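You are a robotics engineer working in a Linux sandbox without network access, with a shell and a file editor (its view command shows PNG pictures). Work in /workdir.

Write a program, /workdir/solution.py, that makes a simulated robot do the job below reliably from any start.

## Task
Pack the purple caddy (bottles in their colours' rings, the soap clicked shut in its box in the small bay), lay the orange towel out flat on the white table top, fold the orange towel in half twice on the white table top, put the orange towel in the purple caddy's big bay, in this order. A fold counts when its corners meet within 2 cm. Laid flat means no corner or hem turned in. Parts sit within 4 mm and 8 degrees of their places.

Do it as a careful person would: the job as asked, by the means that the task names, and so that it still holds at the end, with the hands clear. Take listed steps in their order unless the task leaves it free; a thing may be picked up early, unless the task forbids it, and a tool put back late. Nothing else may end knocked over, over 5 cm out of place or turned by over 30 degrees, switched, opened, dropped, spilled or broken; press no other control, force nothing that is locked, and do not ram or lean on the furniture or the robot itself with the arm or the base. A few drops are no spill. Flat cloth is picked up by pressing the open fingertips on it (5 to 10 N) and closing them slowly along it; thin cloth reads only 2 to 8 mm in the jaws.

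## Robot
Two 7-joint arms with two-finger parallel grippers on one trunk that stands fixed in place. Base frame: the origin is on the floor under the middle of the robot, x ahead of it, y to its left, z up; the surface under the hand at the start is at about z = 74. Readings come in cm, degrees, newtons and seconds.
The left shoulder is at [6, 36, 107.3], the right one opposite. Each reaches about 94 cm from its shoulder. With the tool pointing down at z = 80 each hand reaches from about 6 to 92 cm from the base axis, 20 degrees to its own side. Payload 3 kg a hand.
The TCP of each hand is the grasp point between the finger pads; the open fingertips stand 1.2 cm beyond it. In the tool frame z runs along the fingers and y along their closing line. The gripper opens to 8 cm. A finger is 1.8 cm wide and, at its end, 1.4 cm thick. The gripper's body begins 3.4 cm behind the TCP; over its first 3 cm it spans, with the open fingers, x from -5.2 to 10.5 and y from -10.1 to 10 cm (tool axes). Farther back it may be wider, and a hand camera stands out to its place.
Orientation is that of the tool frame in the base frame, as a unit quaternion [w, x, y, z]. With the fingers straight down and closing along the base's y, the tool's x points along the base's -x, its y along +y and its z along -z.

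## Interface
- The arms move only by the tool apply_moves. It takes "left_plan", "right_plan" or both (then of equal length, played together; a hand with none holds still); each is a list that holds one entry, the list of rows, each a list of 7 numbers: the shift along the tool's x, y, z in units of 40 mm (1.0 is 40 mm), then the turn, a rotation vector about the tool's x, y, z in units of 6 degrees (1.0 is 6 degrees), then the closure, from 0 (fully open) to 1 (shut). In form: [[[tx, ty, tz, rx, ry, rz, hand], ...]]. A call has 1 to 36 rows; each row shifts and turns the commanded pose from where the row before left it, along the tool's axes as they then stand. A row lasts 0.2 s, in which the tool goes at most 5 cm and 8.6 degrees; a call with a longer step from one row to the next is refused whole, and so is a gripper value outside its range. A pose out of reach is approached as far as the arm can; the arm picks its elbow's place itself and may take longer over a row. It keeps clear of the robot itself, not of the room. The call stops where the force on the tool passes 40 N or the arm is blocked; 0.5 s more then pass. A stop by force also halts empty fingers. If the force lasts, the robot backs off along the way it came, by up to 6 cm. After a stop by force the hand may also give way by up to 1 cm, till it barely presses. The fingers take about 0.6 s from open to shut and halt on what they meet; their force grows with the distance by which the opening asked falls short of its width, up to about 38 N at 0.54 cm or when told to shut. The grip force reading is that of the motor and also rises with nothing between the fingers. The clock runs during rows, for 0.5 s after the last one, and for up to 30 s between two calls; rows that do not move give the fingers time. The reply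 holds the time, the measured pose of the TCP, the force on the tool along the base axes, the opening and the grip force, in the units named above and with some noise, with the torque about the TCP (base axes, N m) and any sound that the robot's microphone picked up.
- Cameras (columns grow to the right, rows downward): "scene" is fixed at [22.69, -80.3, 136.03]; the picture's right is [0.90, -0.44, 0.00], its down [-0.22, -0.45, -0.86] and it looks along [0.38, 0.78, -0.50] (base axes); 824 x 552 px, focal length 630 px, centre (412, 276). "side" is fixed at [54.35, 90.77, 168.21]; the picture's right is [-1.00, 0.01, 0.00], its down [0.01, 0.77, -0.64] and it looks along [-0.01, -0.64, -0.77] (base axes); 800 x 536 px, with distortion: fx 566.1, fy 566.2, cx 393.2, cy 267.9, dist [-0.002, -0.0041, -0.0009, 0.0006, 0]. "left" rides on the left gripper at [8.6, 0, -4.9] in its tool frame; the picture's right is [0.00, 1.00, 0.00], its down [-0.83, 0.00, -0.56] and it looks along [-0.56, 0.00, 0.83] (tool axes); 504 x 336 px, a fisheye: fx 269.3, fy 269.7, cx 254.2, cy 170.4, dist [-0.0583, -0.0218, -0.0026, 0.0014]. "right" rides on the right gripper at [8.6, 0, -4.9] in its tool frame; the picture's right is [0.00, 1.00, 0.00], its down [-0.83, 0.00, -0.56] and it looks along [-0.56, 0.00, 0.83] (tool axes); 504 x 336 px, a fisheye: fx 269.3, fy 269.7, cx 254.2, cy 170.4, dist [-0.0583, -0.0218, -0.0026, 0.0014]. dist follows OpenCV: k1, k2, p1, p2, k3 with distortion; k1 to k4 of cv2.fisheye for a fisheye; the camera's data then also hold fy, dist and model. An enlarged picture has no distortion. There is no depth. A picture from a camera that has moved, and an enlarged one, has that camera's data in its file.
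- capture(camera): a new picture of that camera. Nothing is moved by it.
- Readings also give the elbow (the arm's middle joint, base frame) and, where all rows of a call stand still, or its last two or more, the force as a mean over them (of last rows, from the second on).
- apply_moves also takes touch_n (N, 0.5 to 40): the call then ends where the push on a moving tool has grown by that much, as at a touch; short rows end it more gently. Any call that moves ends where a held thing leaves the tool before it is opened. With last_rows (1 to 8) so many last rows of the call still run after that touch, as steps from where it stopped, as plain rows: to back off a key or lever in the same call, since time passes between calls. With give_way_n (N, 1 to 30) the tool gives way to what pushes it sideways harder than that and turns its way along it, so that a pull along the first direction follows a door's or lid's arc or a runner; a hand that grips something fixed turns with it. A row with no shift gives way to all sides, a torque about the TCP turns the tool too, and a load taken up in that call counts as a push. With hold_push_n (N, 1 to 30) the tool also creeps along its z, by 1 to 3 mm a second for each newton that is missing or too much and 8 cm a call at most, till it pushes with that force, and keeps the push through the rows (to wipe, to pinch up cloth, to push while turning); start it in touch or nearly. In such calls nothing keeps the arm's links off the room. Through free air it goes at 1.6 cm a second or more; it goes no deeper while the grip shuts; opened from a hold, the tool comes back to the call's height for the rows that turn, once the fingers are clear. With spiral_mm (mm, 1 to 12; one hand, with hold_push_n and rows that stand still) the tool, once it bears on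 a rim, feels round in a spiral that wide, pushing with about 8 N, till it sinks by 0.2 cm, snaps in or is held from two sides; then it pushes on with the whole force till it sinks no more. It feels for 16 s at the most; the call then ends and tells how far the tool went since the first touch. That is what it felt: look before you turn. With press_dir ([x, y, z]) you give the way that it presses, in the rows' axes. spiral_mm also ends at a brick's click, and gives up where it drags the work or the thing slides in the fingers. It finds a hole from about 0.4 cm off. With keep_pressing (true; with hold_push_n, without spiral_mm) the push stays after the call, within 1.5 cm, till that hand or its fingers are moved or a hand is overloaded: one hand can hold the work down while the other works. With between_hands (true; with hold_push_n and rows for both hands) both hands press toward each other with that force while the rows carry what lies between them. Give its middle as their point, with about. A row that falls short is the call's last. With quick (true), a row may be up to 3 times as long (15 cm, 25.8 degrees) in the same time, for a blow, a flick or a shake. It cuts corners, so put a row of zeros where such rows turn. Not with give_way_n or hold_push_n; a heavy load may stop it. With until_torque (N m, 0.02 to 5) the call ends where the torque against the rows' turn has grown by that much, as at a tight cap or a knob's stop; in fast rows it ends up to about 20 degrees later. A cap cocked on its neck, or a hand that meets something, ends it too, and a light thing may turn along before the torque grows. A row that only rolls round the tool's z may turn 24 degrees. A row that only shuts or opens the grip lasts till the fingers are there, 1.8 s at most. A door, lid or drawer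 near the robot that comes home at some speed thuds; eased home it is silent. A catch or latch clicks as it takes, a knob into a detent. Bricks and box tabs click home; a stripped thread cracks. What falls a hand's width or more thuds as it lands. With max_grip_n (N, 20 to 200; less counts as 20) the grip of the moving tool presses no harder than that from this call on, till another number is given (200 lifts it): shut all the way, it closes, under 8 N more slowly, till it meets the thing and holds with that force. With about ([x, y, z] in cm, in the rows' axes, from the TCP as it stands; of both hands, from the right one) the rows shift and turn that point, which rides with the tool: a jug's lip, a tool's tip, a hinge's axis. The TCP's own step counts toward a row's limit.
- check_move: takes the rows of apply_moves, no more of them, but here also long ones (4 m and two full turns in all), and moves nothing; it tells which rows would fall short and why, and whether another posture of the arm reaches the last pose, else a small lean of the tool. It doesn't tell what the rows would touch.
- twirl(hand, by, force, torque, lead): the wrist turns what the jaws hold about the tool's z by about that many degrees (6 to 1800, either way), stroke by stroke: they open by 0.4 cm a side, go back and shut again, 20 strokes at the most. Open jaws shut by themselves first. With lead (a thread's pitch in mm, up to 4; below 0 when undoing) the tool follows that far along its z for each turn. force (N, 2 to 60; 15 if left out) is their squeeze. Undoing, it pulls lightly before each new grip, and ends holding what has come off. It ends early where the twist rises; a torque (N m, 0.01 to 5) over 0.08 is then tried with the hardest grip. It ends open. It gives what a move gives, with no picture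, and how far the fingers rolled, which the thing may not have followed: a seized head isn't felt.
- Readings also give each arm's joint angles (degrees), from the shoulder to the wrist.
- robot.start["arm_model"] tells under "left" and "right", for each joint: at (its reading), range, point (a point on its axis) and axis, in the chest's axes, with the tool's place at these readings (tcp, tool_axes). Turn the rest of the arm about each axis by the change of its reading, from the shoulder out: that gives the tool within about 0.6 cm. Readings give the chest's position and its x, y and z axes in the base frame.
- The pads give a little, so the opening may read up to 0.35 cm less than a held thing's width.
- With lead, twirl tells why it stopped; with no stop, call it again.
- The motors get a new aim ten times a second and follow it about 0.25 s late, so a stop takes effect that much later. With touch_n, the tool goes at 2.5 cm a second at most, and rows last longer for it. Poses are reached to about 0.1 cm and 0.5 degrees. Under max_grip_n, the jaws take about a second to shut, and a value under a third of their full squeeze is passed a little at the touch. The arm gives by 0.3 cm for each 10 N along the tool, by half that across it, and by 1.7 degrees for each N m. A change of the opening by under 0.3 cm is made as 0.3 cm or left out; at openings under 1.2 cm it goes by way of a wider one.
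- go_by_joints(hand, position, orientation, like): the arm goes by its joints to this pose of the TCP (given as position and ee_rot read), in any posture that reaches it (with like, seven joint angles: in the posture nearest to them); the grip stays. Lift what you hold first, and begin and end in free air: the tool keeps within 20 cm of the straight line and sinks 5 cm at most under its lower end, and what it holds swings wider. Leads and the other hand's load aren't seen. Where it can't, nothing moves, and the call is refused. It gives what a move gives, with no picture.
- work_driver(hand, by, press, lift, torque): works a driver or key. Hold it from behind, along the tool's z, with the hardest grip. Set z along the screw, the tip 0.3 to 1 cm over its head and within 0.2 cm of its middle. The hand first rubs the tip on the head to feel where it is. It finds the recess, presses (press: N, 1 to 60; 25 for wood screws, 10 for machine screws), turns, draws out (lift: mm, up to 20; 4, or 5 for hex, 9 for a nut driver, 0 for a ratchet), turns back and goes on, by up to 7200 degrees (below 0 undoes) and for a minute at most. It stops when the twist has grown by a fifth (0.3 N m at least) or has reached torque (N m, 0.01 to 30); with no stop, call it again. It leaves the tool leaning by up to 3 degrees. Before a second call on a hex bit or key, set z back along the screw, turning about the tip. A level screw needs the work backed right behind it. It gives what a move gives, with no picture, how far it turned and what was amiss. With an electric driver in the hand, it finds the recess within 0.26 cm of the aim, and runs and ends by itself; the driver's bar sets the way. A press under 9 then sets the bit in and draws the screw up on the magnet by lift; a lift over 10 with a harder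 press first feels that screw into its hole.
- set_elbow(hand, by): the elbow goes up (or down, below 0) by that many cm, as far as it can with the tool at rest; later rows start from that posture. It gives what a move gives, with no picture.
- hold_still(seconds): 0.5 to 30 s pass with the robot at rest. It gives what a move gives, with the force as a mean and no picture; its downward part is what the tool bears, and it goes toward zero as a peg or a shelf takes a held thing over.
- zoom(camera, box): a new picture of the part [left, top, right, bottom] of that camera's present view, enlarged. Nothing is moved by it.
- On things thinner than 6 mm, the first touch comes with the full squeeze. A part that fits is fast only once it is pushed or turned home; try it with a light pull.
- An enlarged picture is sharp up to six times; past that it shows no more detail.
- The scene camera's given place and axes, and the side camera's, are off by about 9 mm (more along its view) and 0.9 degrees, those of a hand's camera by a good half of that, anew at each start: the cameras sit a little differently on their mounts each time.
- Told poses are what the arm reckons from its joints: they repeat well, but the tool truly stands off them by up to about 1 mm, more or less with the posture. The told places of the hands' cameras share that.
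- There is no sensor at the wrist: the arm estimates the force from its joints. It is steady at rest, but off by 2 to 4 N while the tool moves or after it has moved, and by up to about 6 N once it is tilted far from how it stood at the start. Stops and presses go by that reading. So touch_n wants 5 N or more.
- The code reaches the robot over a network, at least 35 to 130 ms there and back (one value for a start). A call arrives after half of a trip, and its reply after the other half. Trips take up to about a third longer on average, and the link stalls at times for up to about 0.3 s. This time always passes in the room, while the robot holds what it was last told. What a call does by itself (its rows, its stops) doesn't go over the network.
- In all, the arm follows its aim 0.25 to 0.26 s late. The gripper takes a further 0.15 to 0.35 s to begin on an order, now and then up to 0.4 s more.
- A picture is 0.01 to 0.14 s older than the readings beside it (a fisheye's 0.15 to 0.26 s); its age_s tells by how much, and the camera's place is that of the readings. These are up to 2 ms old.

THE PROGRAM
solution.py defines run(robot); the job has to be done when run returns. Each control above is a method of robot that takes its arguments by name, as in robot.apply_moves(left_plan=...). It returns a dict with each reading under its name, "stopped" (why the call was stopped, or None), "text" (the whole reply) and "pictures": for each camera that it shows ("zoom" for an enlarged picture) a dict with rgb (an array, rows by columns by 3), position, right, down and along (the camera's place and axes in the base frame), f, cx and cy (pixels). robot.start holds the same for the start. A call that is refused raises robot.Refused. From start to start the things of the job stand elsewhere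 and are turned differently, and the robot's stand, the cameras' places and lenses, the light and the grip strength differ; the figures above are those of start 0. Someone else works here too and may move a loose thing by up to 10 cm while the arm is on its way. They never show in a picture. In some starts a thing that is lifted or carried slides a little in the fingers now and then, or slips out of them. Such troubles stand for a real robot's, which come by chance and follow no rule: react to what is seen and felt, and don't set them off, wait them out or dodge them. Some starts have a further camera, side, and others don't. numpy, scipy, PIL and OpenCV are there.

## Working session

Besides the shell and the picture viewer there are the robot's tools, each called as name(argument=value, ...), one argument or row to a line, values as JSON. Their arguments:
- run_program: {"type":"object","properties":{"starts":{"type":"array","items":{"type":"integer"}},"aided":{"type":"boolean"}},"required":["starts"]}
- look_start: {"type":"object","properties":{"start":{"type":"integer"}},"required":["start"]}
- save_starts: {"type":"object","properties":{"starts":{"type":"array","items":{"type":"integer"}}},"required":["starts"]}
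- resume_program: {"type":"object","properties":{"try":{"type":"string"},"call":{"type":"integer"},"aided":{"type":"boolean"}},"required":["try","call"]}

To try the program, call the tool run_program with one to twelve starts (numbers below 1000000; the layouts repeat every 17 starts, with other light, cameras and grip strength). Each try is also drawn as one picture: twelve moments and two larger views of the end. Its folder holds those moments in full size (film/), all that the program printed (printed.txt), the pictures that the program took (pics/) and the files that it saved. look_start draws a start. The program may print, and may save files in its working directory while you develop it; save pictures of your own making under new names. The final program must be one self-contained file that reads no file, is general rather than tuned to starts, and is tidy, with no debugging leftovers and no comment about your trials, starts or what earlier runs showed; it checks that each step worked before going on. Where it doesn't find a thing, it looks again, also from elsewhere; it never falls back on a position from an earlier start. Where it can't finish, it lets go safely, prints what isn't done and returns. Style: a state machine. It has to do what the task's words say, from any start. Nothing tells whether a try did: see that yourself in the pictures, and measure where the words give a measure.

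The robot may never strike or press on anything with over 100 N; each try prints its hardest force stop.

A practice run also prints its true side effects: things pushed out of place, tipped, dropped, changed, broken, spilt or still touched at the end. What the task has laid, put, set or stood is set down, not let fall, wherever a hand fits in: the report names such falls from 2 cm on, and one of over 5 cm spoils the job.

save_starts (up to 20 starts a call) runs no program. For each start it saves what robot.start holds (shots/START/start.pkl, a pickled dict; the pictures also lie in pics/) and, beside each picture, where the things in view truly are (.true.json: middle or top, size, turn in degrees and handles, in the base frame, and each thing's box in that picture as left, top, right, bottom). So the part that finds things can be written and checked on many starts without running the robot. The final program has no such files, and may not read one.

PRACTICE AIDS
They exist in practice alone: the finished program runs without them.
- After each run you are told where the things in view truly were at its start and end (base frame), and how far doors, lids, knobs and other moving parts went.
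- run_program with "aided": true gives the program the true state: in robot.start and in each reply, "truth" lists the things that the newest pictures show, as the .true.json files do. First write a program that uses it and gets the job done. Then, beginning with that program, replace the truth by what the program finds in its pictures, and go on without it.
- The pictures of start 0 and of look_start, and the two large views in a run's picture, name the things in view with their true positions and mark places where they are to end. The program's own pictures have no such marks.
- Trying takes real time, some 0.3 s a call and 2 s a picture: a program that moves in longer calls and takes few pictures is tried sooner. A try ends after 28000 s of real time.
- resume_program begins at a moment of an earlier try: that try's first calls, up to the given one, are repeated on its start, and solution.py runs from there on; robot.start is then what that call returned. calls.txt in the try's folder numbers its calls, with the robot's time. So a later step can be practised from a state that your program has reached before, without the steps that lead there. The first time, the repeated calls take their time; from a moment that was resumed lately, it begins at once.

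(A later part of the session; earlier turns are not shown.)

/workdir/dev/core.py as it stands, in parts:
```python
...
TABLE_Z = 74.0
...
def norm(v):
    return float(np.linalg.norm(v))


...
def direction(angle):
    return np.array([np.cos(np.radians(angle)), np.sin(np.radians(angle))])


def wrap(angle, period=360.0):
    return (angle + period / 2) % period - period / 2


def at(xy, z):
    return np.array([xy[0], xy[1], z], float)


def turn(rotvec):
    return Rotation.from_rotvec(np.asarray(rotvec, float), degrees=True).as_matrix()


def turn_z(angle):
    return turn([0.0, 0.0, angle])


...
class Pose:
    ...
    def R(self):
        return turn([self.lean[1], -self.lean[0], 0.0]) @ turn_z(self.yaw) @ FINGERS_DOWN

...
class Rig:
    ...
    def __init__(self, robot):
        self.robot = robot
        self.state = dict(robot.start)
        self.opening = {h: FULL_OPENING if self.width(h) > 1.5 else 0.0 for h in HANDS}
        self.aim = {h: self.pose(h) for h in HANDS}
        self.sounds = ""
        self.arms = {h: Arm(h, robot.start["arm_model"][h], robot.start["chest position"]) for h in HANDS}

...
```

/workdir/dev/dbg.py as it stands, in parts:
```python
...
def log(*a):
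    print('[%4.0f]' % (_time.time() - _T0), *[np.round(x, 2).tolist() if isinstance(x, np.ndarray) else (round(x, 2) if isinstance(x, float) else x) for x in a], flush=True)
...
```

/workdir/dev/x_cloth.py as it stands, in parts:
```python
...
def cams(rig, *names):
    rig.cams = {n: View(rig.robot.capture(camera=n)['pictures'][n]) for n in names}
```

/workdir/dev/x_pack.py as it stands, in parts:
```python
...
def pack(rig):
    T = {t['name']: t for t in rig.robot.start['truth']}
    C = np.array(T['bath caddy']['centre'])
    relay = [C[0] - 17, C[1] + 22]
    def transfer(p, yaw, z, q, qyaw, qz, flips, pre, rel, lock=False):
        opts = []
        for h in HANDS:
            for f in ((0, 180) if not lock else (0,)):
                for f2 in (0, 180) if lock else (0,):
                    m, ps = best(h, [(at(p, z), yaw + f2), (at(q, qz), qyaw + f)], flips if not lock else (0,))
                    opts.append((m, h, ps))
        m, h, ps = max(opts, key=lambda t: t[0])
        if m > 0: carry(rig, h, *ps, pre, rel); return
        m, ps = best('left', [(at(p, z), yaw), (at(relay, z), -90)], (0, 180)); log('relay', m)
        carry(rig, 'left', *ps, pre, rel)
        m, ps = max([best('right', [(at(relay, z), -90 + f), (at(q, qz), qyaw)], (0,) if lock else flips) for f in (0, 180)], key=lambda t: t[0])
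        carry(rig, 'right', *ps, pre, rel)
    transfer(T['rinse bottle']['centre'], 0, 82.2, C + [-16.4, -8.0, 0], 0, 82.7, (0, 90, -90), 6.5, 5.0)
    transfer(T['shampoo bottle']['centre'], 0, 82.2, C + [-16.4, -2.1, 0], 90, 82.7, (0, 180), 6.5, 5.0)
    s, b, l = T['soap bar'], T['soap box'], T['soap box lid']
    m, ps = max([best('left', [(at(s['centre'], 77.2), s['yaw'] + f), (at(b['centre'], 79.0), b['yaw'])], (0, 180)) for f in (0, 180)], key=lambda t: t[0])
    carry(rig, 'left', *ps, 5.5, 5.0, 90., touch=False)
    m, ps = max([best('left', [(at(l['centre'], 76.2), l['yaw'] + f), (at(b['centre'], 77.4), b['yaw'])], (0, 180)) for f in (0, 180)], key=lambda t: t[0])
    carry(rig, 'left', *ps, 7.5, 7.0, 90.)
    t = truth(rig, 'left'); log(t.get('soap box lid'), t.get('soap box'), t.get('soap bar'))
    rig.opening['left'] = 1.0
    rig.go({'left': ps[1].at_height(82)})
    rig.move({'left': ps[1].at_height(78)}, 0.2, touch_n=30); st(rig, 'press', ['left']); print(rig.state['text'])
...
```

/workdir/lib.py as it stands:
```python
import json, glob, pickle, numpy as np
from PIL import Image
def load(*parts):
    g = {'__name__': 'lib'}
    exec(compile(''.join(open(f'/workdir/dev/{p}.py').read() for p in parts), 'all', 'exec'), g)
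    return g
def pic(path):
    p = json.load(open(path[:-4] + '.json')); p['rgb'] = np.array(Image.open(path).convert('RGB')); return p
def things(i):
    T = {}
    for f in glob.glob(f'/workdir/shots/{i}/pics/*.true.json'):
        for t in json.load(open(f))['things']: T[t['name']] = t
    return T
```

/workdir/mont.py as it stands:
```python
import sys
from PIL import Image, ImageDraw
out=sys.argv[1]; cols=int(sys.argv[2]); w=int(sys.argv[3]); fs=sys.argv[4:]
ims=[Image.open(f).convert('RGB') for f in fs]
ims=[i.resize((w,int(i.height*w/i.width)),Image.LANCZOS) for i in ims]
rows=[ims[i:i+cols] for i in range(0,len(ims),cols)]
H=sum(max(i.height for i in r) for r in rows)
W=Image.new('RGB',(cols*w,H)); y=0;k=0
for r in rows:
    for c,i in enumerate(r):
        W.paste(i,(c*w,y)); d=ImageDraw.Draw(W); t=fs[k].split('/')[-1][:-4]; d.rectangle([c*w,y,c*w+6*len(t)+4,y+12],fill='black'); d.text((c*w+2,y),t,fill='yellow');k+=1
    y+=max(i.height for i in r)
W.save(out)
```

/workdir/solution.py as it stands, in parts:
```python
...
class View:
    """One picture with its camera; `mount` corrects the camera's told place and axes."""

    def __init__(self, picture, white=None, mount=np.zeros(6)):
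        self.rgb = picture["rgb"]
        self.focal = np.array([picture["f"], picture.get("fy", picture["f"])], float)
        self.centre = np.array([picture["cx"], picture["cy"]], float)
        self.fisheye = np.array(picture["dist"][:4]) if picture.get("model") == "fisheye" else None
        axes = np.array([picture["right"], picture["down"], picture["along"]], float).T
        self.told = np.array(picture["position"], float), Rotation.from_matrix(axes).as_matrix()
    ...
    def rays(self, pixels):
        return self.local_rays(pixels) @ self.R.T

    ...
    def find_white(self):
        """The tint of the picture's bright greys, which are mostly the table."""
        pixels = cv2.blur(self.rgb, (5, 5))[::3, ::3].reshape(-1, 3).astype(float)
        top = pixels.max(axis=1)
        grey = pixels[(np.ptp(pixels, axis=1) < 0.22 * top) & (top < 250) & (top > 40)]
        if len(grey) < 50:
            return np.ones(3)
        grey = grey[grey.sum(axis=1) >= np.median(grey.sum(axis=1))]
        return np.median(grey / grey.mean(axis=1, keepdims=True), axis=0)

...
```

View /tmp/m.png

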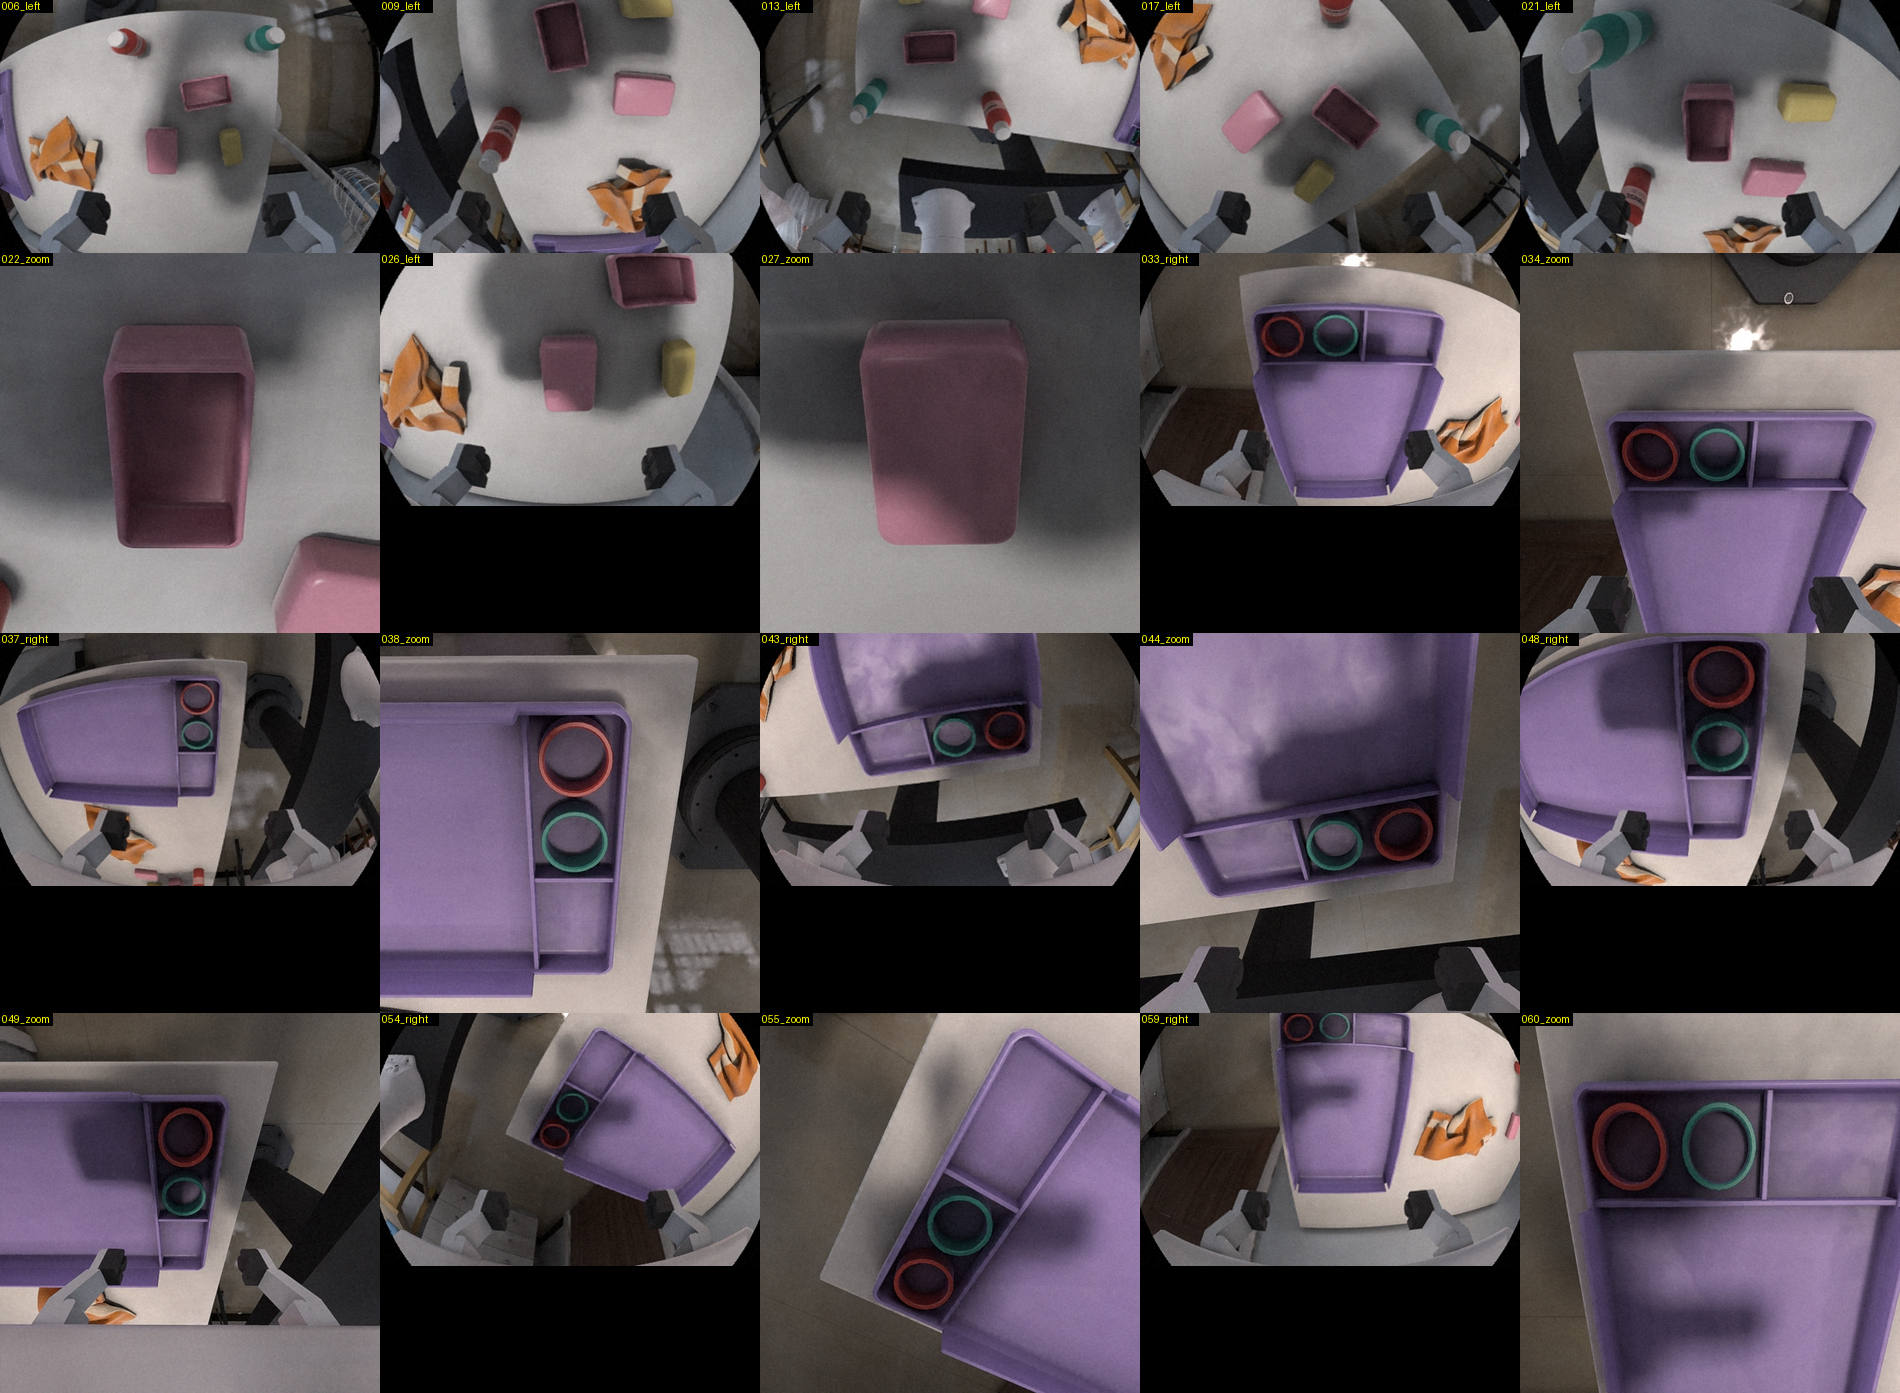

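```bash
cd /workdir; cp dev/view.py dev/view_old.py; cat > dev/view.py <<'EOF'


# ---------------------------------------------------------------- pictures

# colour: middle hue, spread of hue, least saturation
COLOURS = {"orange": (27, 11, 0.36), "pink": (341, 14, 0.17), "yellow": (49, 11, 0.22),
           "purple": (257, 25, 0.17), "green": (170, 22, 0.25), "red": (4, 10, 0.38)}
FINGER_SLOPE = 0.29          # the fingers hide what lies lower than this in a hand's picture


class View:
    """One picture with its camera; `mount` corrects the camera's told place and axes."""

    def __init__(self, picture, mount=np.zeros(6), white=None, fingers=True):
        self.rgb, self.fingers = picture["rgb"], fingers
        self.focal = np.array([picture["f"], picture.get("fy", picture["f"])], float)
        self.centre = np.array([picture["cx"], picture["cy"]], float)
        self.fisheye = np.array(picture["dist"][:4]) if picture.get("model") == "fisheye" else None
        axes = np.array([picture["right"], picture["down"], picture["along"]], float).T
        self.told = np.array(picture["position"], float), Rotation.from_matrix(axes).as_matrix()
        self.remount(mount)
        self.white = self.find_white() if white is None else white

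    def remount(self, mount):
        self.p = self.told[0] + self.told[1] @ mount[:3]
        self.R = self.told[1] @ turn(mount[3:])

    def find_white(self):
        """The tint of the picture's bright greys, which are mostly the table."""
        pixels = cv2.blur(self.rgb, (5, 5))[::3, ::3].reshape(-1, 3).astype(float)
        top = pixels.max(axis=1)
        grey = pixels[(np.ptp(pixels, axis=1) < 0.22 * top) & (top < 250) & (top > 40)]
        if len(grey) < 50:
            return np.ones(3)
        grey = grey[grey.sum(axis=1) >= np.median(grey.sum(axis=1))]
        return np.median(grey / grey.mean(axis=1, keepdims=True), axis=0)

    def local(self, points):
        return (np.asarray(points, float) - self.p) @ self.R

    def project(self, points):
        local = self.local(points)
        if self.fisheye is None:
            return local[..., :2] / np.maximum(local[..., 2:], 1e-3) * self.focal + self.centre
        radius = np.maximum(np.linalg.norm(local[..., :2], axis=-1, keepdims=True), 1e-9)
        angle = np.arctan2(radius, local[..., 2:])
        bent = angle * np.polyval(np.r_[self.fisheye[::-1], 1.0], angle ** 2)
        return local[..., :2] / radius * np.where(angle < 1.0, bent, 10.0) * self.focal + self.centre

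    def sample(self, points, blur=0.7):
        """The colours at these points of the room (a grid), without the tint, and which of them are seen."""
        pixels = self.project(points).astype(np.float32)
        smooth = cv2.GaussianBlur(self.rgb.astype(np.float32), (0, 0), blur) / self.white.astype(np.float32)
        seen = ((pixels > 1.0) & (pixels < np.array(self.rgb.shape[1::-1]) - 2.0)).all(axis=-1)
        if self.fingers:
            local = self.local(points)
            seen &= local[..., 1] < FINGER_SLOPE * local[..., 2]
        return cv2.remap(smooth, pixels.clip(-9.0, 9999.0), None, cv2.INTER_LINEAR), seen

    def cast(self, rays, z):
        """Where these rays from the camera meet the level z."""
        return self.p[:2] + rays[..., :2] * (z - self.p[2]) / np.minimum(rays[..., 2:], -1e-3)


class Chart:
    """What one view shows of the level z between two corners, laid out as a grid of cells."""

    def __init__(self, view, low, high, z=TABLE_Z, cell=0.2, blur=0.7):
        self.view, self.low, self.z, self.cell = view, np.array(low, float), z, cell
        x, y = np.meshgrid(np.arange(low[0], high[0], cell), np.arange(low[1], high[1], cell), indexing="ij")
        self.xy = np.stack([x, y], axis=-1)
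        self.rgb, self.seen = view.sample(np.stack([x, y, np.full_like(x, z)], axis=-1), blur)
        self.seen[[0, -1]] = self.seen[:, [0, -1]] = False
        self.hue, self.saturation, self.brightness = cv2.split(cv2.cvtColor(self.rgb, cv2.COLOR_RGB2HSV))

    def disc(self, radius):
        size = 2 * max(1, int(round(radius / self.cell))) + 1
        return cv2.getStructuringElement(cv2.MORPH_ELLIPSE, (size, size))

    def grown(self, mask, radius):
        """The mask with its border moved out by radius (or in, below zero)."""
        change = cv2.dilate if radius > 0 else cv2.erode
        return change(mask.astype(np.uint8), self.disc(abs(radius))) > 0

    def mask(self, colour, speck=0.2):
        middle, spread, least = COLOURS[colour]
        mask = (abs(wrap(self.hue - middle)) < spread) & (self.saturation > least) & (self.brightness > 15)
        return self.grown(self.grown(mask & self.seen, -speck), speck)

    def parts(self, mask, gap, least):
        """The mask's parts of at least that area, largest first; gaps up to that width are bridged."""
        labels, count = ndimage.label(self.grown(mask, gap / 2))
        areas = np.bincount(labels[mask], minlength=count + 1) * self.cell ** 2
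        return [mask & (labels == k) for k in np.argsort(-areas) if k and areas[k] >= least]

    def cells(self, xy):
        index = np.round((np.asarray(xy) - self.low) / self.cell).astype(int)
        return tuple(np.moveaxis(index.clip(0, np.array(self.seen.shape) - 1), -1, 0))

    def border(self, mask):
        contours, _ = cv2.findContours(mask.astype(np.uint8), cv2.RETR_EXTERNAL, cv2.CHAIN_APPROX_NONE)
        return np.concatenate(contours)[:, 0, ::-1] * self.cell + self.low

    def inside(self, points):
        """The cells within the convex hull of these points."""
        corners = np.round((points - self.low) / self.cell).astype(np.int32)[:, ::-1]
        mask = np.zeros(self.seen.shape, np.uint8)
        return cv2.fillConvexPoly(mask, cv2.convexHull(np.ascontiguousarray(corners)), 1) > 0


BEARINGS = direction(np.arange(0.0, 360.0, 7.5))


class Outline:
    """How far a patch of a chart extends along each bearing, kept as rays of its camera."""

    def __init__(self, chart, mask):
        self.view, self.z = chart.view, chart.z
        border = chart.border(mask)
        tips = border[np.argmax(border @ BEARINGS, axis=0)]
        whole = chart.grown(chart.seen, -2.0 * chart.cell)[chart.cells(tips)]
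        self.bearings, self.whole = BEARINGS[:, whole], whole.mean()
        tips = tips[whole] + 0.4 * chart.cell * self.bearings.T
        self.rays = self.view.local(np.column_stack([tips, np.full(len(tips), self.z)]))
        self.middle = chart.xy[mask].mean(axis=0)
        self.weight = 20.0 / max(20.0, norm(at(self.middle, self.z) - self.view.p))

    def misfit(self, points):
        """By how much the patch passes the outline of the body with these points."""
        seen = (self.view.cast(self.rays @ self.view.R.T, self.z) * self.bearings.T).sum(axis=1)
        return seen - (self.view.cast(points - self.view.p, self.z) @ self.bearings).max(axis=0)


def solid(*slices):
    """Points round a body given as rounded rectangles: height, from x, to x, half width, corner radius."""
    arcs = direction(np.arange(7.5, 360.0, 15.0)).T
    return np.concatenate([np.column_stack([np.where(arcs[:, 0] > 0, x1 - r, x0 + r) + r * arcs[:, 0],
                                            np.sign(arcs[:, 1]) * (half - r) + r * arcs[:, 1],
                                            np.full(len(arcs), z)]) for z, x0, x1, half, r in slices])
EOF
cat > /tmp/shapes.py <<'EOF'
import sys; sys.path.insert(0,'/workdir')
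from lib import *
import glob
g=load('core','view'); globals().update(g)
from scipy.sparse import lil_matrix
P0 = {
 'soap bar': ('yellow', [3.1,1.6,0.6, 3.3,1.8,0.8, 0.6, 2.8, 2.8,1.3,0.4], lambda p: solid((0,-p[0],p[0],p[1],p[2]),(p[6],-p[3],p[3],p[4],p[5]),(p[7],-p[3],p[3],p[4],p[5]),(3.4,-p[8],p[8],p[9],p[10]))),
 'soap box': ('pink', [4.0,2.4,0.5, 4.1,2.5,0.5], lambda p: solid((0,-p[0],p[0],p[1],p[2]),(3.6,-p[3],p[3],p[4],p[5]))),
 'soap box lid': ('pink', [4.45,2.85,0.7, 2.1, 4.1,2.5,0.5], lambda p: solid((0,-p[0],p[0],p[1],p[2]),(p[3],-p[0],p[0],p[1],p[2]),(2.6,-p[4],p[4],p[5],p[6]))),
 'bottle': (None, [1.9, 2.0, 7.5, 1.1, 8.8], lambda p: solid((0,-p[0],p[0],p[0],p[0]),(p[2],-p[1],p[1],p[1],p[1]),(p[4],-p[3],p[3],p[3],p[3]))),
 'bath caddy': ('purple', [19.8,11.3,1., 20,11.5,1.0,3.4, -12.8,19.5,11.5, 20,10.8, 5.8], lambda p: solid((0,-p[0],p[0],p[1],p[2]),(p[6],-p[3],p[3],p[4],p[5]),(p[12],p[7],p[8],p[9],0.05),(p[12],p[10]-0.4,p[10],p[11],0.05))),
}
obs=[]; cams=[]
for d in sorted(glob.glob('/workdir/runs/023_*')):
    rec,T=pickle.load(open(d+'/rec.pkl','rb')); white={}
    for h,tag,kind,picture,truth in rec:
        if (d,h) not in cams: cams.append((d,h))
        v=View(picture, white=white.get(h) if kind=='zoom' else None); white[h]=v.white
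        for n,t in T.items():
            k='bottle' if 'bottle' in n else n
            if k not in P0 or (k=='bath caddy')!=(h=='right'): continue
            col=P0[k][0] or ('red' if 'rinse' in n else 'green')
            yaw=t['yaw']+(90 if k=='bath caddy' else 0); c=at(t['centre'],74)
            pts=P0[k][2](P0[k][1])@turn_z(yaw).T+c
            sh=v.cast(pts-v.p,74)
            if np.ptp(sh,axis=0).max()>70 or norm(c-v.p)>55: continue
            ch=Chart(v,sh.min(0)-3,sh.max(0)+3,cell=0.07 if kind=='zoom' and k!='bath caddy' else 0.12)
            m=ch.mask(col)&ch.grown(ch.inside(sh),1.5)
            ps=ch.parts(m,5.0 if k=='bottle' else 0.4,4)
            if not ps: continue
            o=Outline(ch,ps[0])
            if o.whole<0.3: continue
            obs.append((o,k,c,yaw,cams.index((d,h)),tag,kind,n))
print(len(obs),len(cams))
off={}; x0=[0.]*6*len(cams)
for k in P0: off[k]=len(x0); x0+=P0[k][1]
x0=np.array(x0)
def res(x,split=False):
    S={k:P0[k][2](x[off[k]:off[k]+len(P0[k][1])]) for k in P0}; out=[]
    for o,k,c,yaw,ci,*_ in obs:
        o.view.remount(x[6*ci:6*ci+6]); out.append(o.weight*o.misfit(S[k]@turn_z(yaw).T+c))
    return out if split else np.concatenate(out+[(x-x0)*0.1])
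sp=lil_matrix((len(res(x0)),len(x0))); r=0
for (o,k,c,yaw,ci,*_),e in zip(obs,res(x0,True)):
    sp[r:r+len(e),6*ci:6*ci+6]=1; sp[r:r+len(e),off[k]:off[k]+len(P0[k][1])]=1; r+=len(e)
for i in range(len(x0)): sp[r+i,i]=1
s=least_squares(res,x0,jac_sparsity=sp,loss='soft_l1',f_scale=0.1,max_nfev=30,diff_step=None)
s=least_squares(res,s.x,jac_sparsity=sp,loss='cauchy',f_scale=0.1,max_nfev=30)
for i,c in enumerate(cams): print(c[0][-8:],c[1],np.round(s.x[6*i:6*i+6],2))
for k in P0: print(k,np.round(s.x[off[k]:off[k]+len(P0[k][1])],2).tolist())
E=res(s.x,True)
for k in P0:
  for kind in ('full','zoom'):
    e=[ee for ee,o in zip(E,obs) if o[1]==k and o[6]==kind]
    if e: e=np.concatenate(e); print(k,kind,len(e),'med %.3f mad %.3f p90 %.2f p99 %.2f'%(np.median(e),np.median(abs(e)),*np.percentile(abs(e),[90,99])))
for ee,o in zip(E,obs):
    if np.percentile(abs(ee),80)>0.3: print(cams[o[4]][0][-7:],o[5:],round(o[0].whole,2),np.round(np.percentile(ee,[0,20,50,80,100]),2))
pickle.dump({c:s.x[6*i:6*i+6] for i,c in enumerate(cams)},open('/tmp/mounts.pkl','wb'))
EOF
time python /tmp/shapes.py
```

```text
279 12
3_start0 left [ 0.25 -0.07  0.83 -0.64  0.28  0.25]
3_start0 right [-0.35 -6.64  9.96  0.74 -0.15  0.14]
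_start10 left [-0.31  0.23  0.07 -0.29 -0.1  -0.04]
_start10 right [ 0.43 -6.61 10.32  0.62  0.1   0.21]
_start18 left [-0.36  0.06  0.05  0.19  0.09 -0.34]
_start18 right [-0.12 -7.36  9.81  0.18  0.08  0.16]
_start21 left [-0.26 -0.09 -0.28 -0.56 -0.23 -0.44]
_start21 right [ 0.08 -6.85 10.94  0.51  0.49  0.62]
3_start3 left [0.13 0.05 0.66 0.38 0.38 0.28]
3_start3 right [-0.21 -7.33 11.53  0.26  0.33 -0.23]
_start41 left [ 0.25 -0.27 -0.16 -0.45  0.27 -0.17]
_start41 right [-0.13 -7.18 10.69 -0.09  0.68 -0.78]
soap bar [2.47, 1.5, 0.4, 3.27, 1.78, 0.87, 0.64, 2.86, 2.88, 1.13, 0.14]
soap box [3.97, 2.33, 0.63, 4.0, 2.43, 0.58]
soap box lid [4.28, 2.78, 0.7, 2.32, 4.11, 2.48, 1.24]
bottle [1.8, 1.97, 7.74, 0.71, 7.26]
bath caddy [9.07, 2.69, 3.31, 20.12, 11.67, 1.61, -10.38, -12.82, 16.9, 11.65, 19.97, 10.56, -7.68]
soap bar full 1549 med -0.009 mad 0.040 p90 0.11 p99 0.62
soap bar zoom 307 med 0.021 mad 0.050 p90 0.40 p99 1.03
soap box full 1641 med -0.010 mad 0.059 p90 0.25 p99 2.23
soap box zoom 284 med -0.006 mad 0.083 p90 1.48 p99 3.68
soap box lid full 1501 med -0.011 mad 0.041 p90 0.14 p99 3.29
soap box lid zoom 319 med 0.016 mad 0.084 p90 1.02 p99 5.88
bottle full 3118 med -0.019 mad 0.070 p90 0.52 p99 2.52
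bottle zoom 467 med 0.032 mad 0.095 p90 0.67 p99 7.30
bath caddy full 1075 med -0.010 mad 0.029 p90 0.11 p99 4.15
bath caddy zoom 738 med 0.004 mad 0.025 p90 0.09 p99 6.05
_start0 ('cal2', 'full', 'soap box lid') 0.67 [-2.71 -0.74  0.07  0.13  0.23]
_start0 ('soap box', 'full', 'rinse bottle') 0.65 [-5.63 -0.87 -0.05 -0.03 -0.  ]
_start0 ('cal0', 'full', 'bath caddy') 0.73 [-12.87  -3.43  -0.02   0.03   0.09]
_start0 ('cal0', 'zoom', 'bath caddy') 0.73 [-1.287e+01 -3.410e+00 -1.000e-02  2.000e-02  7.000e-02]
start10 ('cal0', 'full', 'shampoo bottle') 0.85 [-1.45 -0.69 -0.07 -0.01  0.05]
start10 ('soap bar', 'full', 'soap box') 1.0 [-0.49 -0.33 -0.11 -0.03  0.13]
start10 ('soap bar', 'full', 'shampoo bottle') 0.81 [-0.06 -0.01  0.03  0.77  1.1 ]
start10 ('soap box', 'full', 'shampoo bottle') 1.0 [-0.78 -0.1   0.11  0.25  0.51]
start10 ('soap box', 'full', 'rinse bottle') 1.0 [-8.13 -6.18 -0.48 -0.02  0.09]
start10 ('soap box lid', 'full', 'shampoo bottle') 1.0 [-0.06  0.01  0.14  0.55  0.7 ]
start10 ('soap box lid', 'zoom', 'soap box') 0.73 [-3.55 -1.35 -0.2   0.04  0.09]
start10 ('cal0', 'full', 'bath caddy') 0.54 [-4.92 -1.71 -0.47 -0.09  0.1 ]
start10 ('cal0', 'zoom', 'bath caddy') 0.56 [-4.95 -1.55  0.01  0.04  0.15]
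start10 ('cal1', 'zoom', 'bath caddy') 0.62 [-6.54 -0.26  0.05  0.07  0.1 ]
start18 ('cal0', 'full', 'rinse bottle') 1.0 [-0.92 -0.36 -0.17 -0.06 -0.01]
start18 ('cal1', 'full', 'rinse bottle') 1.0 [-1.64 -0.63 -0.06  0.01  0.13]
start18 ('cal2', 'full', 'rinse bottle') 1.0 [-0.92 -0.36 -0.11 -0.03  0.01]
start18 ('cal3', 'full', 'rinse bottle') 1.0 [-1.11 -0.35 -0.11  0.03  0.06]
start18 ('soap box', 'full', 'rinse bottle') 1.0 [-1.31 -0.34 -0.08  0.01  0.04]
start18 ('soap box lid', 'zoom', 'shampoo bottle') 0.69 [-8.02 -6.32 -0.33  0.04  0.05]
start18 ('rinse bottle', 'full', 'soap box') 0.54 [-3.74 -3.14 -1.76 -0.06  0.13]
start18 ('rinse bottle', 'full', 'shampoo bottle') 0.79 [-2.07 -0.92 -0.    0.04  0.08]
start18 ('rinse bottle', 'zoom', 'soap box') 0.75 [-3.76 -3.27 -1.66 -0.16  0.08]
start18 ('shampoo bottle', 'zoom', 'soap box lid') 0.69 [-2.36 -0.77  0.09  0.12  0.15]
start21 ('cal0', 'full', 'shampoo bottle') 1.0 [-0.63 -0.48 -0.17 -0.02  0.04]
start21 ('cal0', 'full', 'rinse bottle') 1.0 [-0.85 -0.33 -0.11 -0.01  0.04]
start21 ('cal1', 'full', 'shampoo bottle') 0.75 [-1.07 -0.5  -0.11 -0.04  0.02]
start21 ('cal2', 'full', 'rinse bottle') 1.0 [-0.49 -0.15 -0.02  0.23  0.43]
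start21 ('soap bar', 'full', 'soap box') 0.67 [-1.93 -0.61 -0.33 -0.06  0.03]
start21 ('soap bar', 'zoom', 'soap box') 0.44 [-0.51 -0.49 -0.3  -0.03  0.01]
start21 ('soap bar', 'zoom', 'rinse bottle') 0.58 [-3.68 -1.67 -0.21  0.25  0.36]
start21 ('soap box lid', 'full', 'soap box') 0.77 [-3.14 -1.39 -0.18  0.02  0.17]
start21 ('rinse bottle', 'full', 'soap box') 0.5 [-1.57 -0.68 -0.08 -0.04 -0.  ]
start21 ('rinse bottle', 'full', 'soap bar') 0.5 [-1.15 -0.83 -0.28 -0.04  0.01]
start21 ('rinse bottle', 'full', 'shampoo bottle') 0.79 [-0.11 -0.01  0.03  0.54  0.83]
start21 ('rinse bottle', 'zoom', 'soap bar') 0.75 [-1.22 -0.86 -0.35  0.01  0.07]
_start3 ('cal1', 'full', 'shampoo bottle') 0.65 [-2.33 -0.95  0.02  0.11  0.22]
_start3 ('cal3', 'full', 'rinse bottle') 1.0 [-0.97 -0.72 -0.21  0.01  0.07]
_start3 ('soap bar', 'full', 'soap bar') 1.0 [-1.07 -0.6  -0.06  0.01  0.06]
_start3 ('soap bar', 'full', 'rinse bottle') 1.0 [-1.88 -0.69 -0.27  0.03  0.13]
_start3 ('soap bar', 'zoom', 'soap bar') 1.0 [-1.09 -0.6  -0.    0.04  0.1 ]
_start3 ('soap bar', 'zoom', 'rinse bottle') 0.71 [-1.78 -0.88 -0.22 -0.04  0.1 ]
_start3 ('rinse bottle', 'full', 'shampoo bottle') 1.0 [-0.12  0.02  0.08  0.47  0.84]
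_start3 ('cal1', 'zoom', 'bath caddy') 0.69 [-6.17 -1.28 -0.02  0.02  0.07]
start41 ('cal0', 'full', 'rinse bottle') 1.0 [-0.77 -0.57 -0.27 -0.05 -0.01]
start41 ('cal0', 'full', 'soap box lid') 1.0 [-0.87 -0.43 -0.04  0.01  0.1 ]
start41 ('cal1', 'full', 'soap box') 0.65 [-0.91 -0.84 -0.36 -0.24 -0.23]
start41 ('cal2', 'full', 'soap box lid') 0.67 [-0.75 -0.52 -0.08  0.01  0.03]
start41 ('soap bar', 'full', 'soap box') 1.0 [-2.51 -1.27 -0.06 -0.01  0.03]
start41 ('soap bar', 'full', 'shampoo bottle') 0.62 [-8.81 -3.85 -0.14 -0.09  0.06]
start41 ('soap bar', 'full', 'rinse bottle') 1.0 [-1.56 -0.46 -0.15 -0.    0.17]
start41 ('soap box', 'full', 'soap box') 1.0 [-1.51 -1.15 -0.12 -0.05  0.08]
start41 ('soap box', 'full', 'rinse bottle') 1.0 [-1.81 -0.68 -0.24 -0.05  0.16]
start41 ('soap box', 'zoom', 'soap box') 1.0 [-1.55 -1.07 -0.05  0.07  0.09]
start41 ('soap box lid', 'full', 'soap box lid') 1.0 [-5.88 -4.68 -1.43 -0.    0.06]
start41 ('soap box lid', 'zoom', 'shampoo bottle') 0.75 [-7.24 -3.51 -0.03  0.02  0.05]
start41 ('soap box lid', 'zoom', 'soap box lid') 1.0 [-6.07 -4.8  -1.2   0.01  0.16]
real	0m36.297s
user	0m40.967s
sys	0m0.743s
```

```bash
cd /workdir; cat > /tmp/stats.py <<'EOF'
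import sys; sys.path.insert(0,'/workdir')
from lib import *
import glob
g=load('core','view'); globals().update(g)
import matplotlib; matplotlib.use('Agg'); import matplotlib.pyplot as plt
M=pickle.load(open('/tmp/mounts.pkl','rb'))
S={'soap bar':solid((0.5,-3.3,3.3,1.8,.9),(3,-3.3,3.3,1.8,.9)),'soap box':solid((0,-4,4,2.4,.6),(3.6,-4,4,2.4,.6)),'soap box lid':solid((0,-4.3,4.3,2.8,.7),(2.3,-4.3,4.3,2.8,.7)),
 'rinse bottle':solid((0,-1.9,1.9,1.9,1.9),(7.7,-2,2,2,2)),'shampoo bottle':solid((0,-1.9,1.9,1.9,1.9),(7.7,-2,2,2,2))}
col={'soap bar':'y','soap box':'m','soap box lid':'pink','rinse bottle':'r','shampoo bottle':'g','table':'k','towel':'orange'}
fig,ax=plt.subplots(2,6,figsize=(24,9)); rng=np.random.default_rng(0)
for j,d in enumerate(sorted(glob.glob('/workdir/runs/023_*'))):
    rec,T=pickle.load(open(d+'/rec.pkl','rb')); C=np.array(T['bath caddy']['centre'][:2]); W=[]
    for h,tag,kind,picture,truth in rec:
        if h!='left' or kind!='full': continue
        v=View(picture,M[(d,h)]); W.append(np.round(v.white,3))
        ch=Chart(v,C+[-23,14],C+[35,77]); allm=np.zeros_like(ch.seen); ms={}
        for n in S:
            sh=v.cast(S[n]@turn_z(T[n]['yaw']).T+at(T[n]['centre'],74)-v.p,74); m=ch.inside(sh); ms[n]=ch.grown(m,-0.4)&ch.seen; allm|=ch.grown(m,3)
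        ms['table']=ch.seen&~allm&(ch.xy[...,1]>C[1]+52)
        ms['towel']=ch.mask('orange')
        for n,m in ms.items():
            idx=np.flatnonzero(m)
            if len(idx)<20: continue
            idx=rng.choice(idx,150); rgb=np.log(ch.rgb.reshape(-1,3)[idx]+1)
            ax[0,j].plot(rgb[:,0]-rgb[:,1],rgb[:,2]-rgb[:,1],'.',ms=1.5,color=col[n])
            ax[1,j].plot(wrap(ch.hue.ravel()[idx]),ch.saturation.ravel()[idx],'.',ms=1.5,color=col[n])
    ax[0,j].set_xlim(-1,1.6); ax[0,j].set_ylim(-1.2,.5); ax[0,j].grid(); ax[1,j].set_xlim(-70,70); ax[1,j].grid(); ax[0,j].set_title(d[-7:])
    print(d,np.array(W)[:,0].tolist(),np.array(W)[:,2].tolist())
plt.tight_layout(); plt.savefig('/tmp/m.png',dpi=80)
EOF
python /tmp/stats.py
```

```text
Traceback (most recent call last):
  File "/tmp/stats.py", line 5, in <module>
    import matplotlib; matplotlib.use('Agg'); import matplotlib.pyplot as plt
    ^^^^^^^^^^^^^^^^^
ModuleNotFoundError: No module named 'matplotlib'
```

View /tmp/m.png

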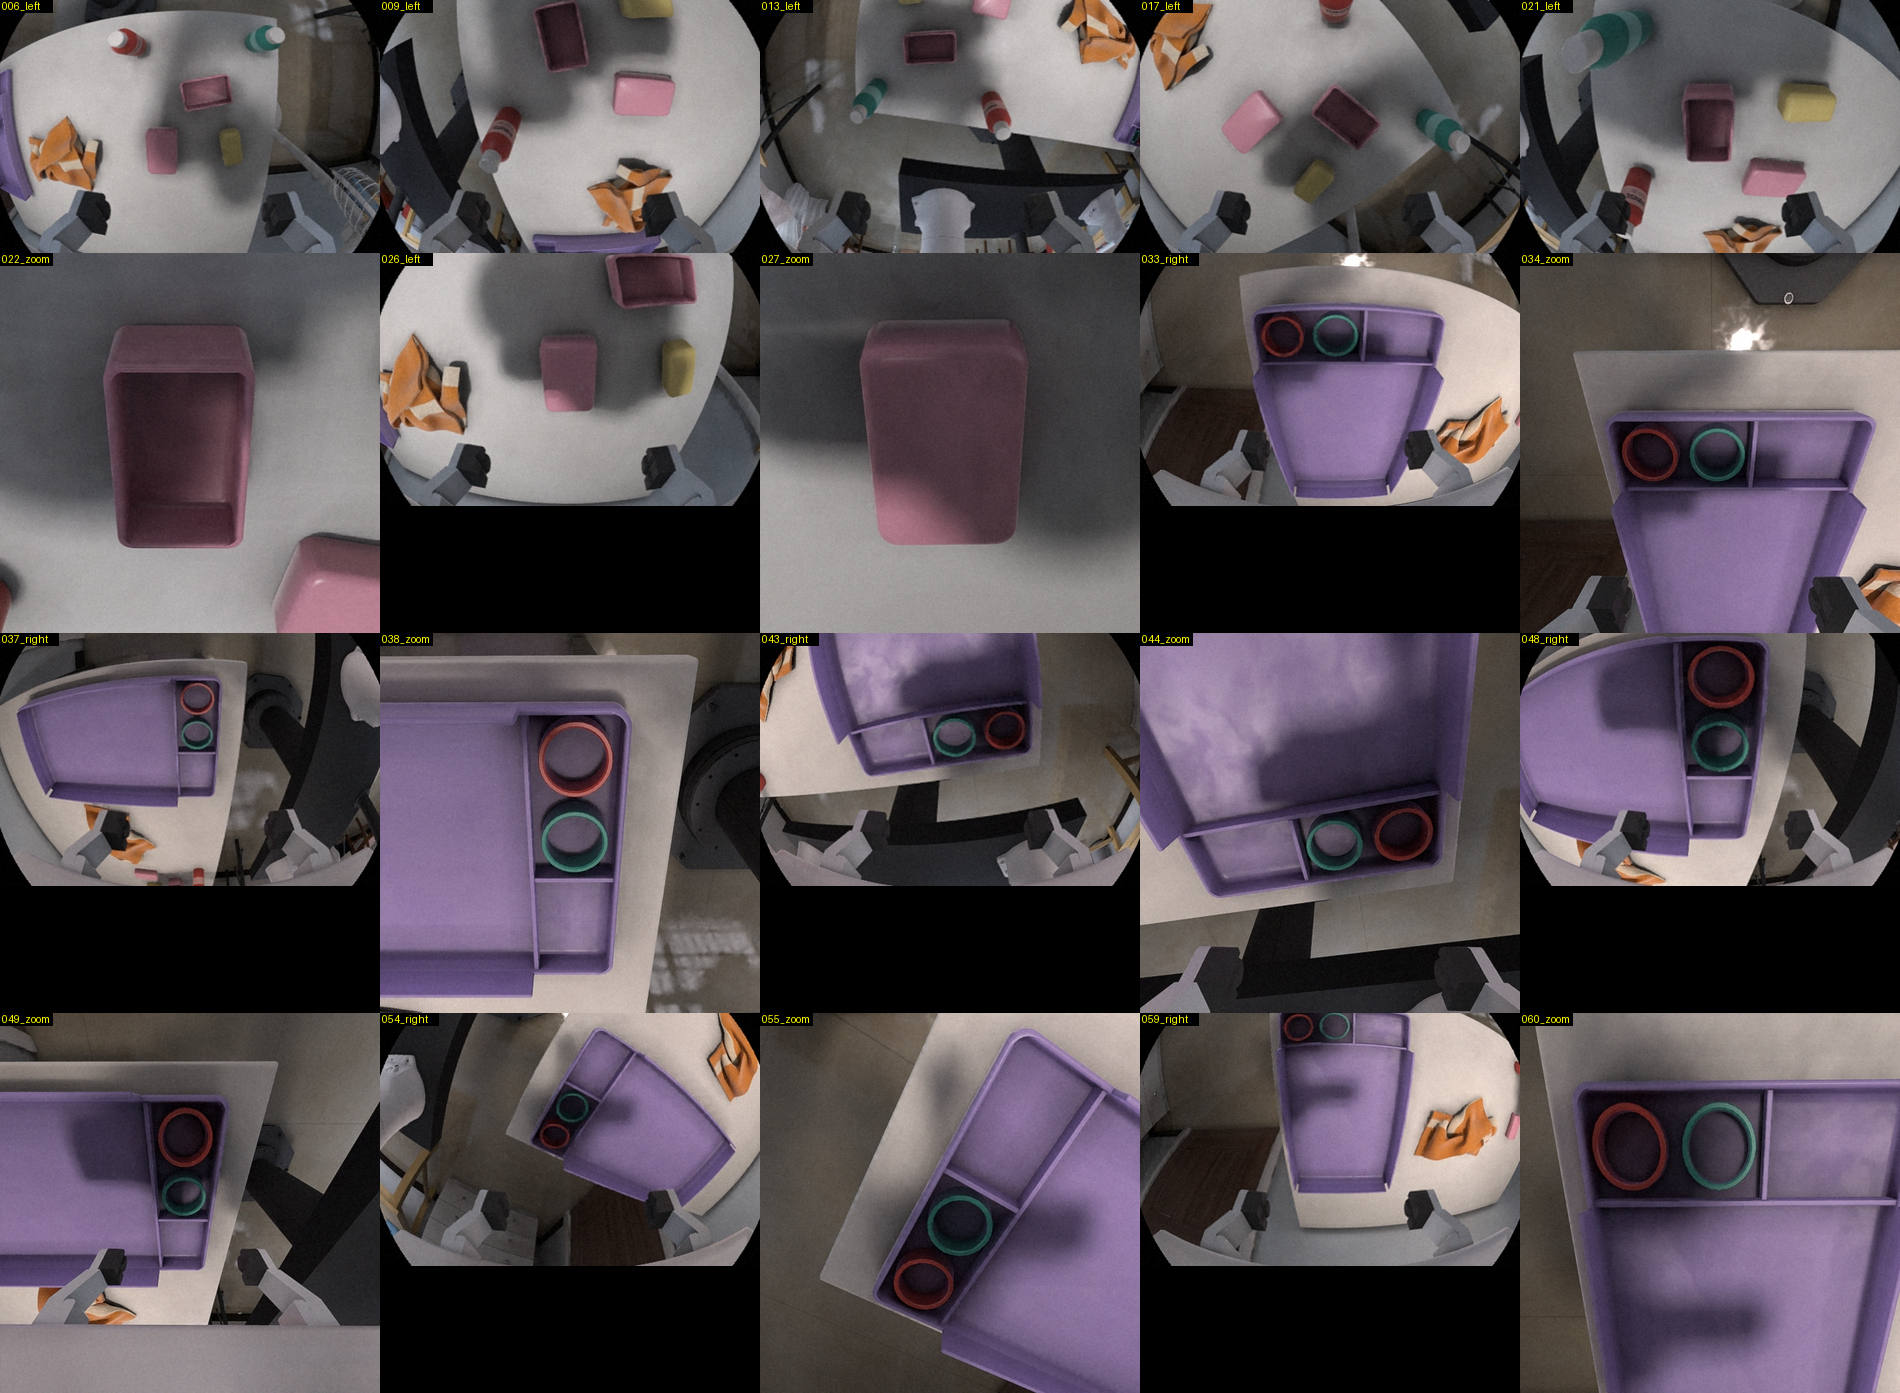

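```bash
cd /workdir; python - <<'EOF'
s=open('/tmp/stats.py').read()
s=s.replace("import matplotlib; matplotlib.use('Agg'); import matplotlib.pyplot as plt\n","")
s=s.replace("col={'soap bar':'y','soap box':'m','soap box lid':'pink','rinse bottle':'r','shampoo bottle':'g','table':'k','towel':'orange'}","col={'soap bar':(0,200,200),'soap box':(200,0,200),'soap box lid':(255,100,100),'rinse bottle':(0,0,255),'shampoo bottle':(0,160,0),'table':(0,0,0),'towel':(0,140,255)}")
s=s.replace("fig,ax=plt.subplots(2,6,figsize=(24,9));","I=np.full((600,1500,3),255,np.uint8);")
s=s.replace("""            ax[0,j].plot(rgb[:,0]-rgb[:,1],rgb[:,2]-rgb[:,1],'.',ms=1.5,color=col[n])
            ax[1,j].plot(wrap(ch.hue.ravel()[idx]),ch.saturation.ravel()[idx],'.',ms=1.5,color=col[n])
""","""            for a,b in zip(wrap(ch.hue.ravel()[idx]),ch.saturation.ravel()[idx]):
                if abs(a)<80: I[(j//3)*300+int(295-b*290),(j%3)*500+int(250+3*a)]=col[n]
""")
s=s.replace("""    ax[0,j].set_xlim(-1,1.6); ax[0,j].set_ylim(-1.2,.5); ax[0,j].grid(); ax[1,j].set_xlim(-70,70); ax[1,j].grid(); ax[0,j].set_title(d[-7:])
""","""    for a in range(-60,61,20): I[(j//3)*300:(j//3)*300+300:4,(j%3)*500+250+3*a]=150
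    for b in np.arange(0,1,.2): I[(j//3)*300+int(295-b*290),(j%3)*500:(j%3)*500+480:4]=150
    cv2.putText(I,d[-7:],((j%3)*500+5,(j//3)*300+20),0,.6,(0,0,0))
""")
s=s.replace("plt.tight_layout(); plt.savefig('/tmp/m.png',dpi=80)","cv2.imwrite('/tmp/m.png',I)")
open('/tmp/stats.py','w').write(s)
EOF
python /tmp/stats.py && python mont.py /tmp/m2.png 4 400 runs/023_start41/pics/0{0,1,2,3}*_{left,zoom}.png 2>/dev/null; ls runs/023_start41/pics/*.png | head -30 | xargs -n1 basename | tr '\n' ' '
```

```text
/workdir/runs/023_start0 [1.017, 1.018, 1.015, 1.018, 1.011, 1.017] [0.989, 0.987, 0.991, 0.988, 0.994, 0.988]
/workdir/runs/023_start10 [1.024, 1.024, 1.028, 1.022, 1.023, 1.026, 1.026, 1.02] [0.957, 0.956, 0.953, 0.959, 0.957, 0.955, 0.953, 0.959]
/workdir/runs/023_start18 [0.998, 0.998, 0.998, 0.998, 0.995, 1.0, 0.996, 0.998, 0.994] [0.986, 0.985, 0.988, 0.986, 0.988, 0.985, 0.987, 0.987, 0.991]
/workdir/runs/023_start21 [1.006, 1.004, 1.011, 1.004, 1.006, 1.002, 1.008] [0.99, 0.992, 0.985, 0.992, 0.99, 0.993, 0.987]
/workdir/runs/023_start3 [0.99, 0.99, 0.992, 0.989, 0.991, 0.991] [0.994, 0.993, 0.992, 0.995, 0.993, 0.993]
/workdir/runs/023_start41 [1.0, 1.0, 0.988, 1.002, 0.997, 0.998, 1.0, 0.993, 1.002] [0.973, 0.973, 0.986, 0.972, 0.978, 0.977, 0.973, 0.982, 0.971]
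000_left.png 000_right.png 000_scene.png 000_side.png 006_left.png 009_left.png 013_left.png 017_left.png 021_left.png 022_zoom.png 025_left.png 026_zoom.png 030_left.png 031_zoom.png 034_left.png 035_zoom.png 039_left.png 040_zoom.png 046_right.png 047_zoom.png 051_right.png 052_zoom.png 055_right.png 056_zoom.png 060_right.png 061_zoom.png 065_right.png 066_zoom.png 069_right.png 070_zoom.png 
```

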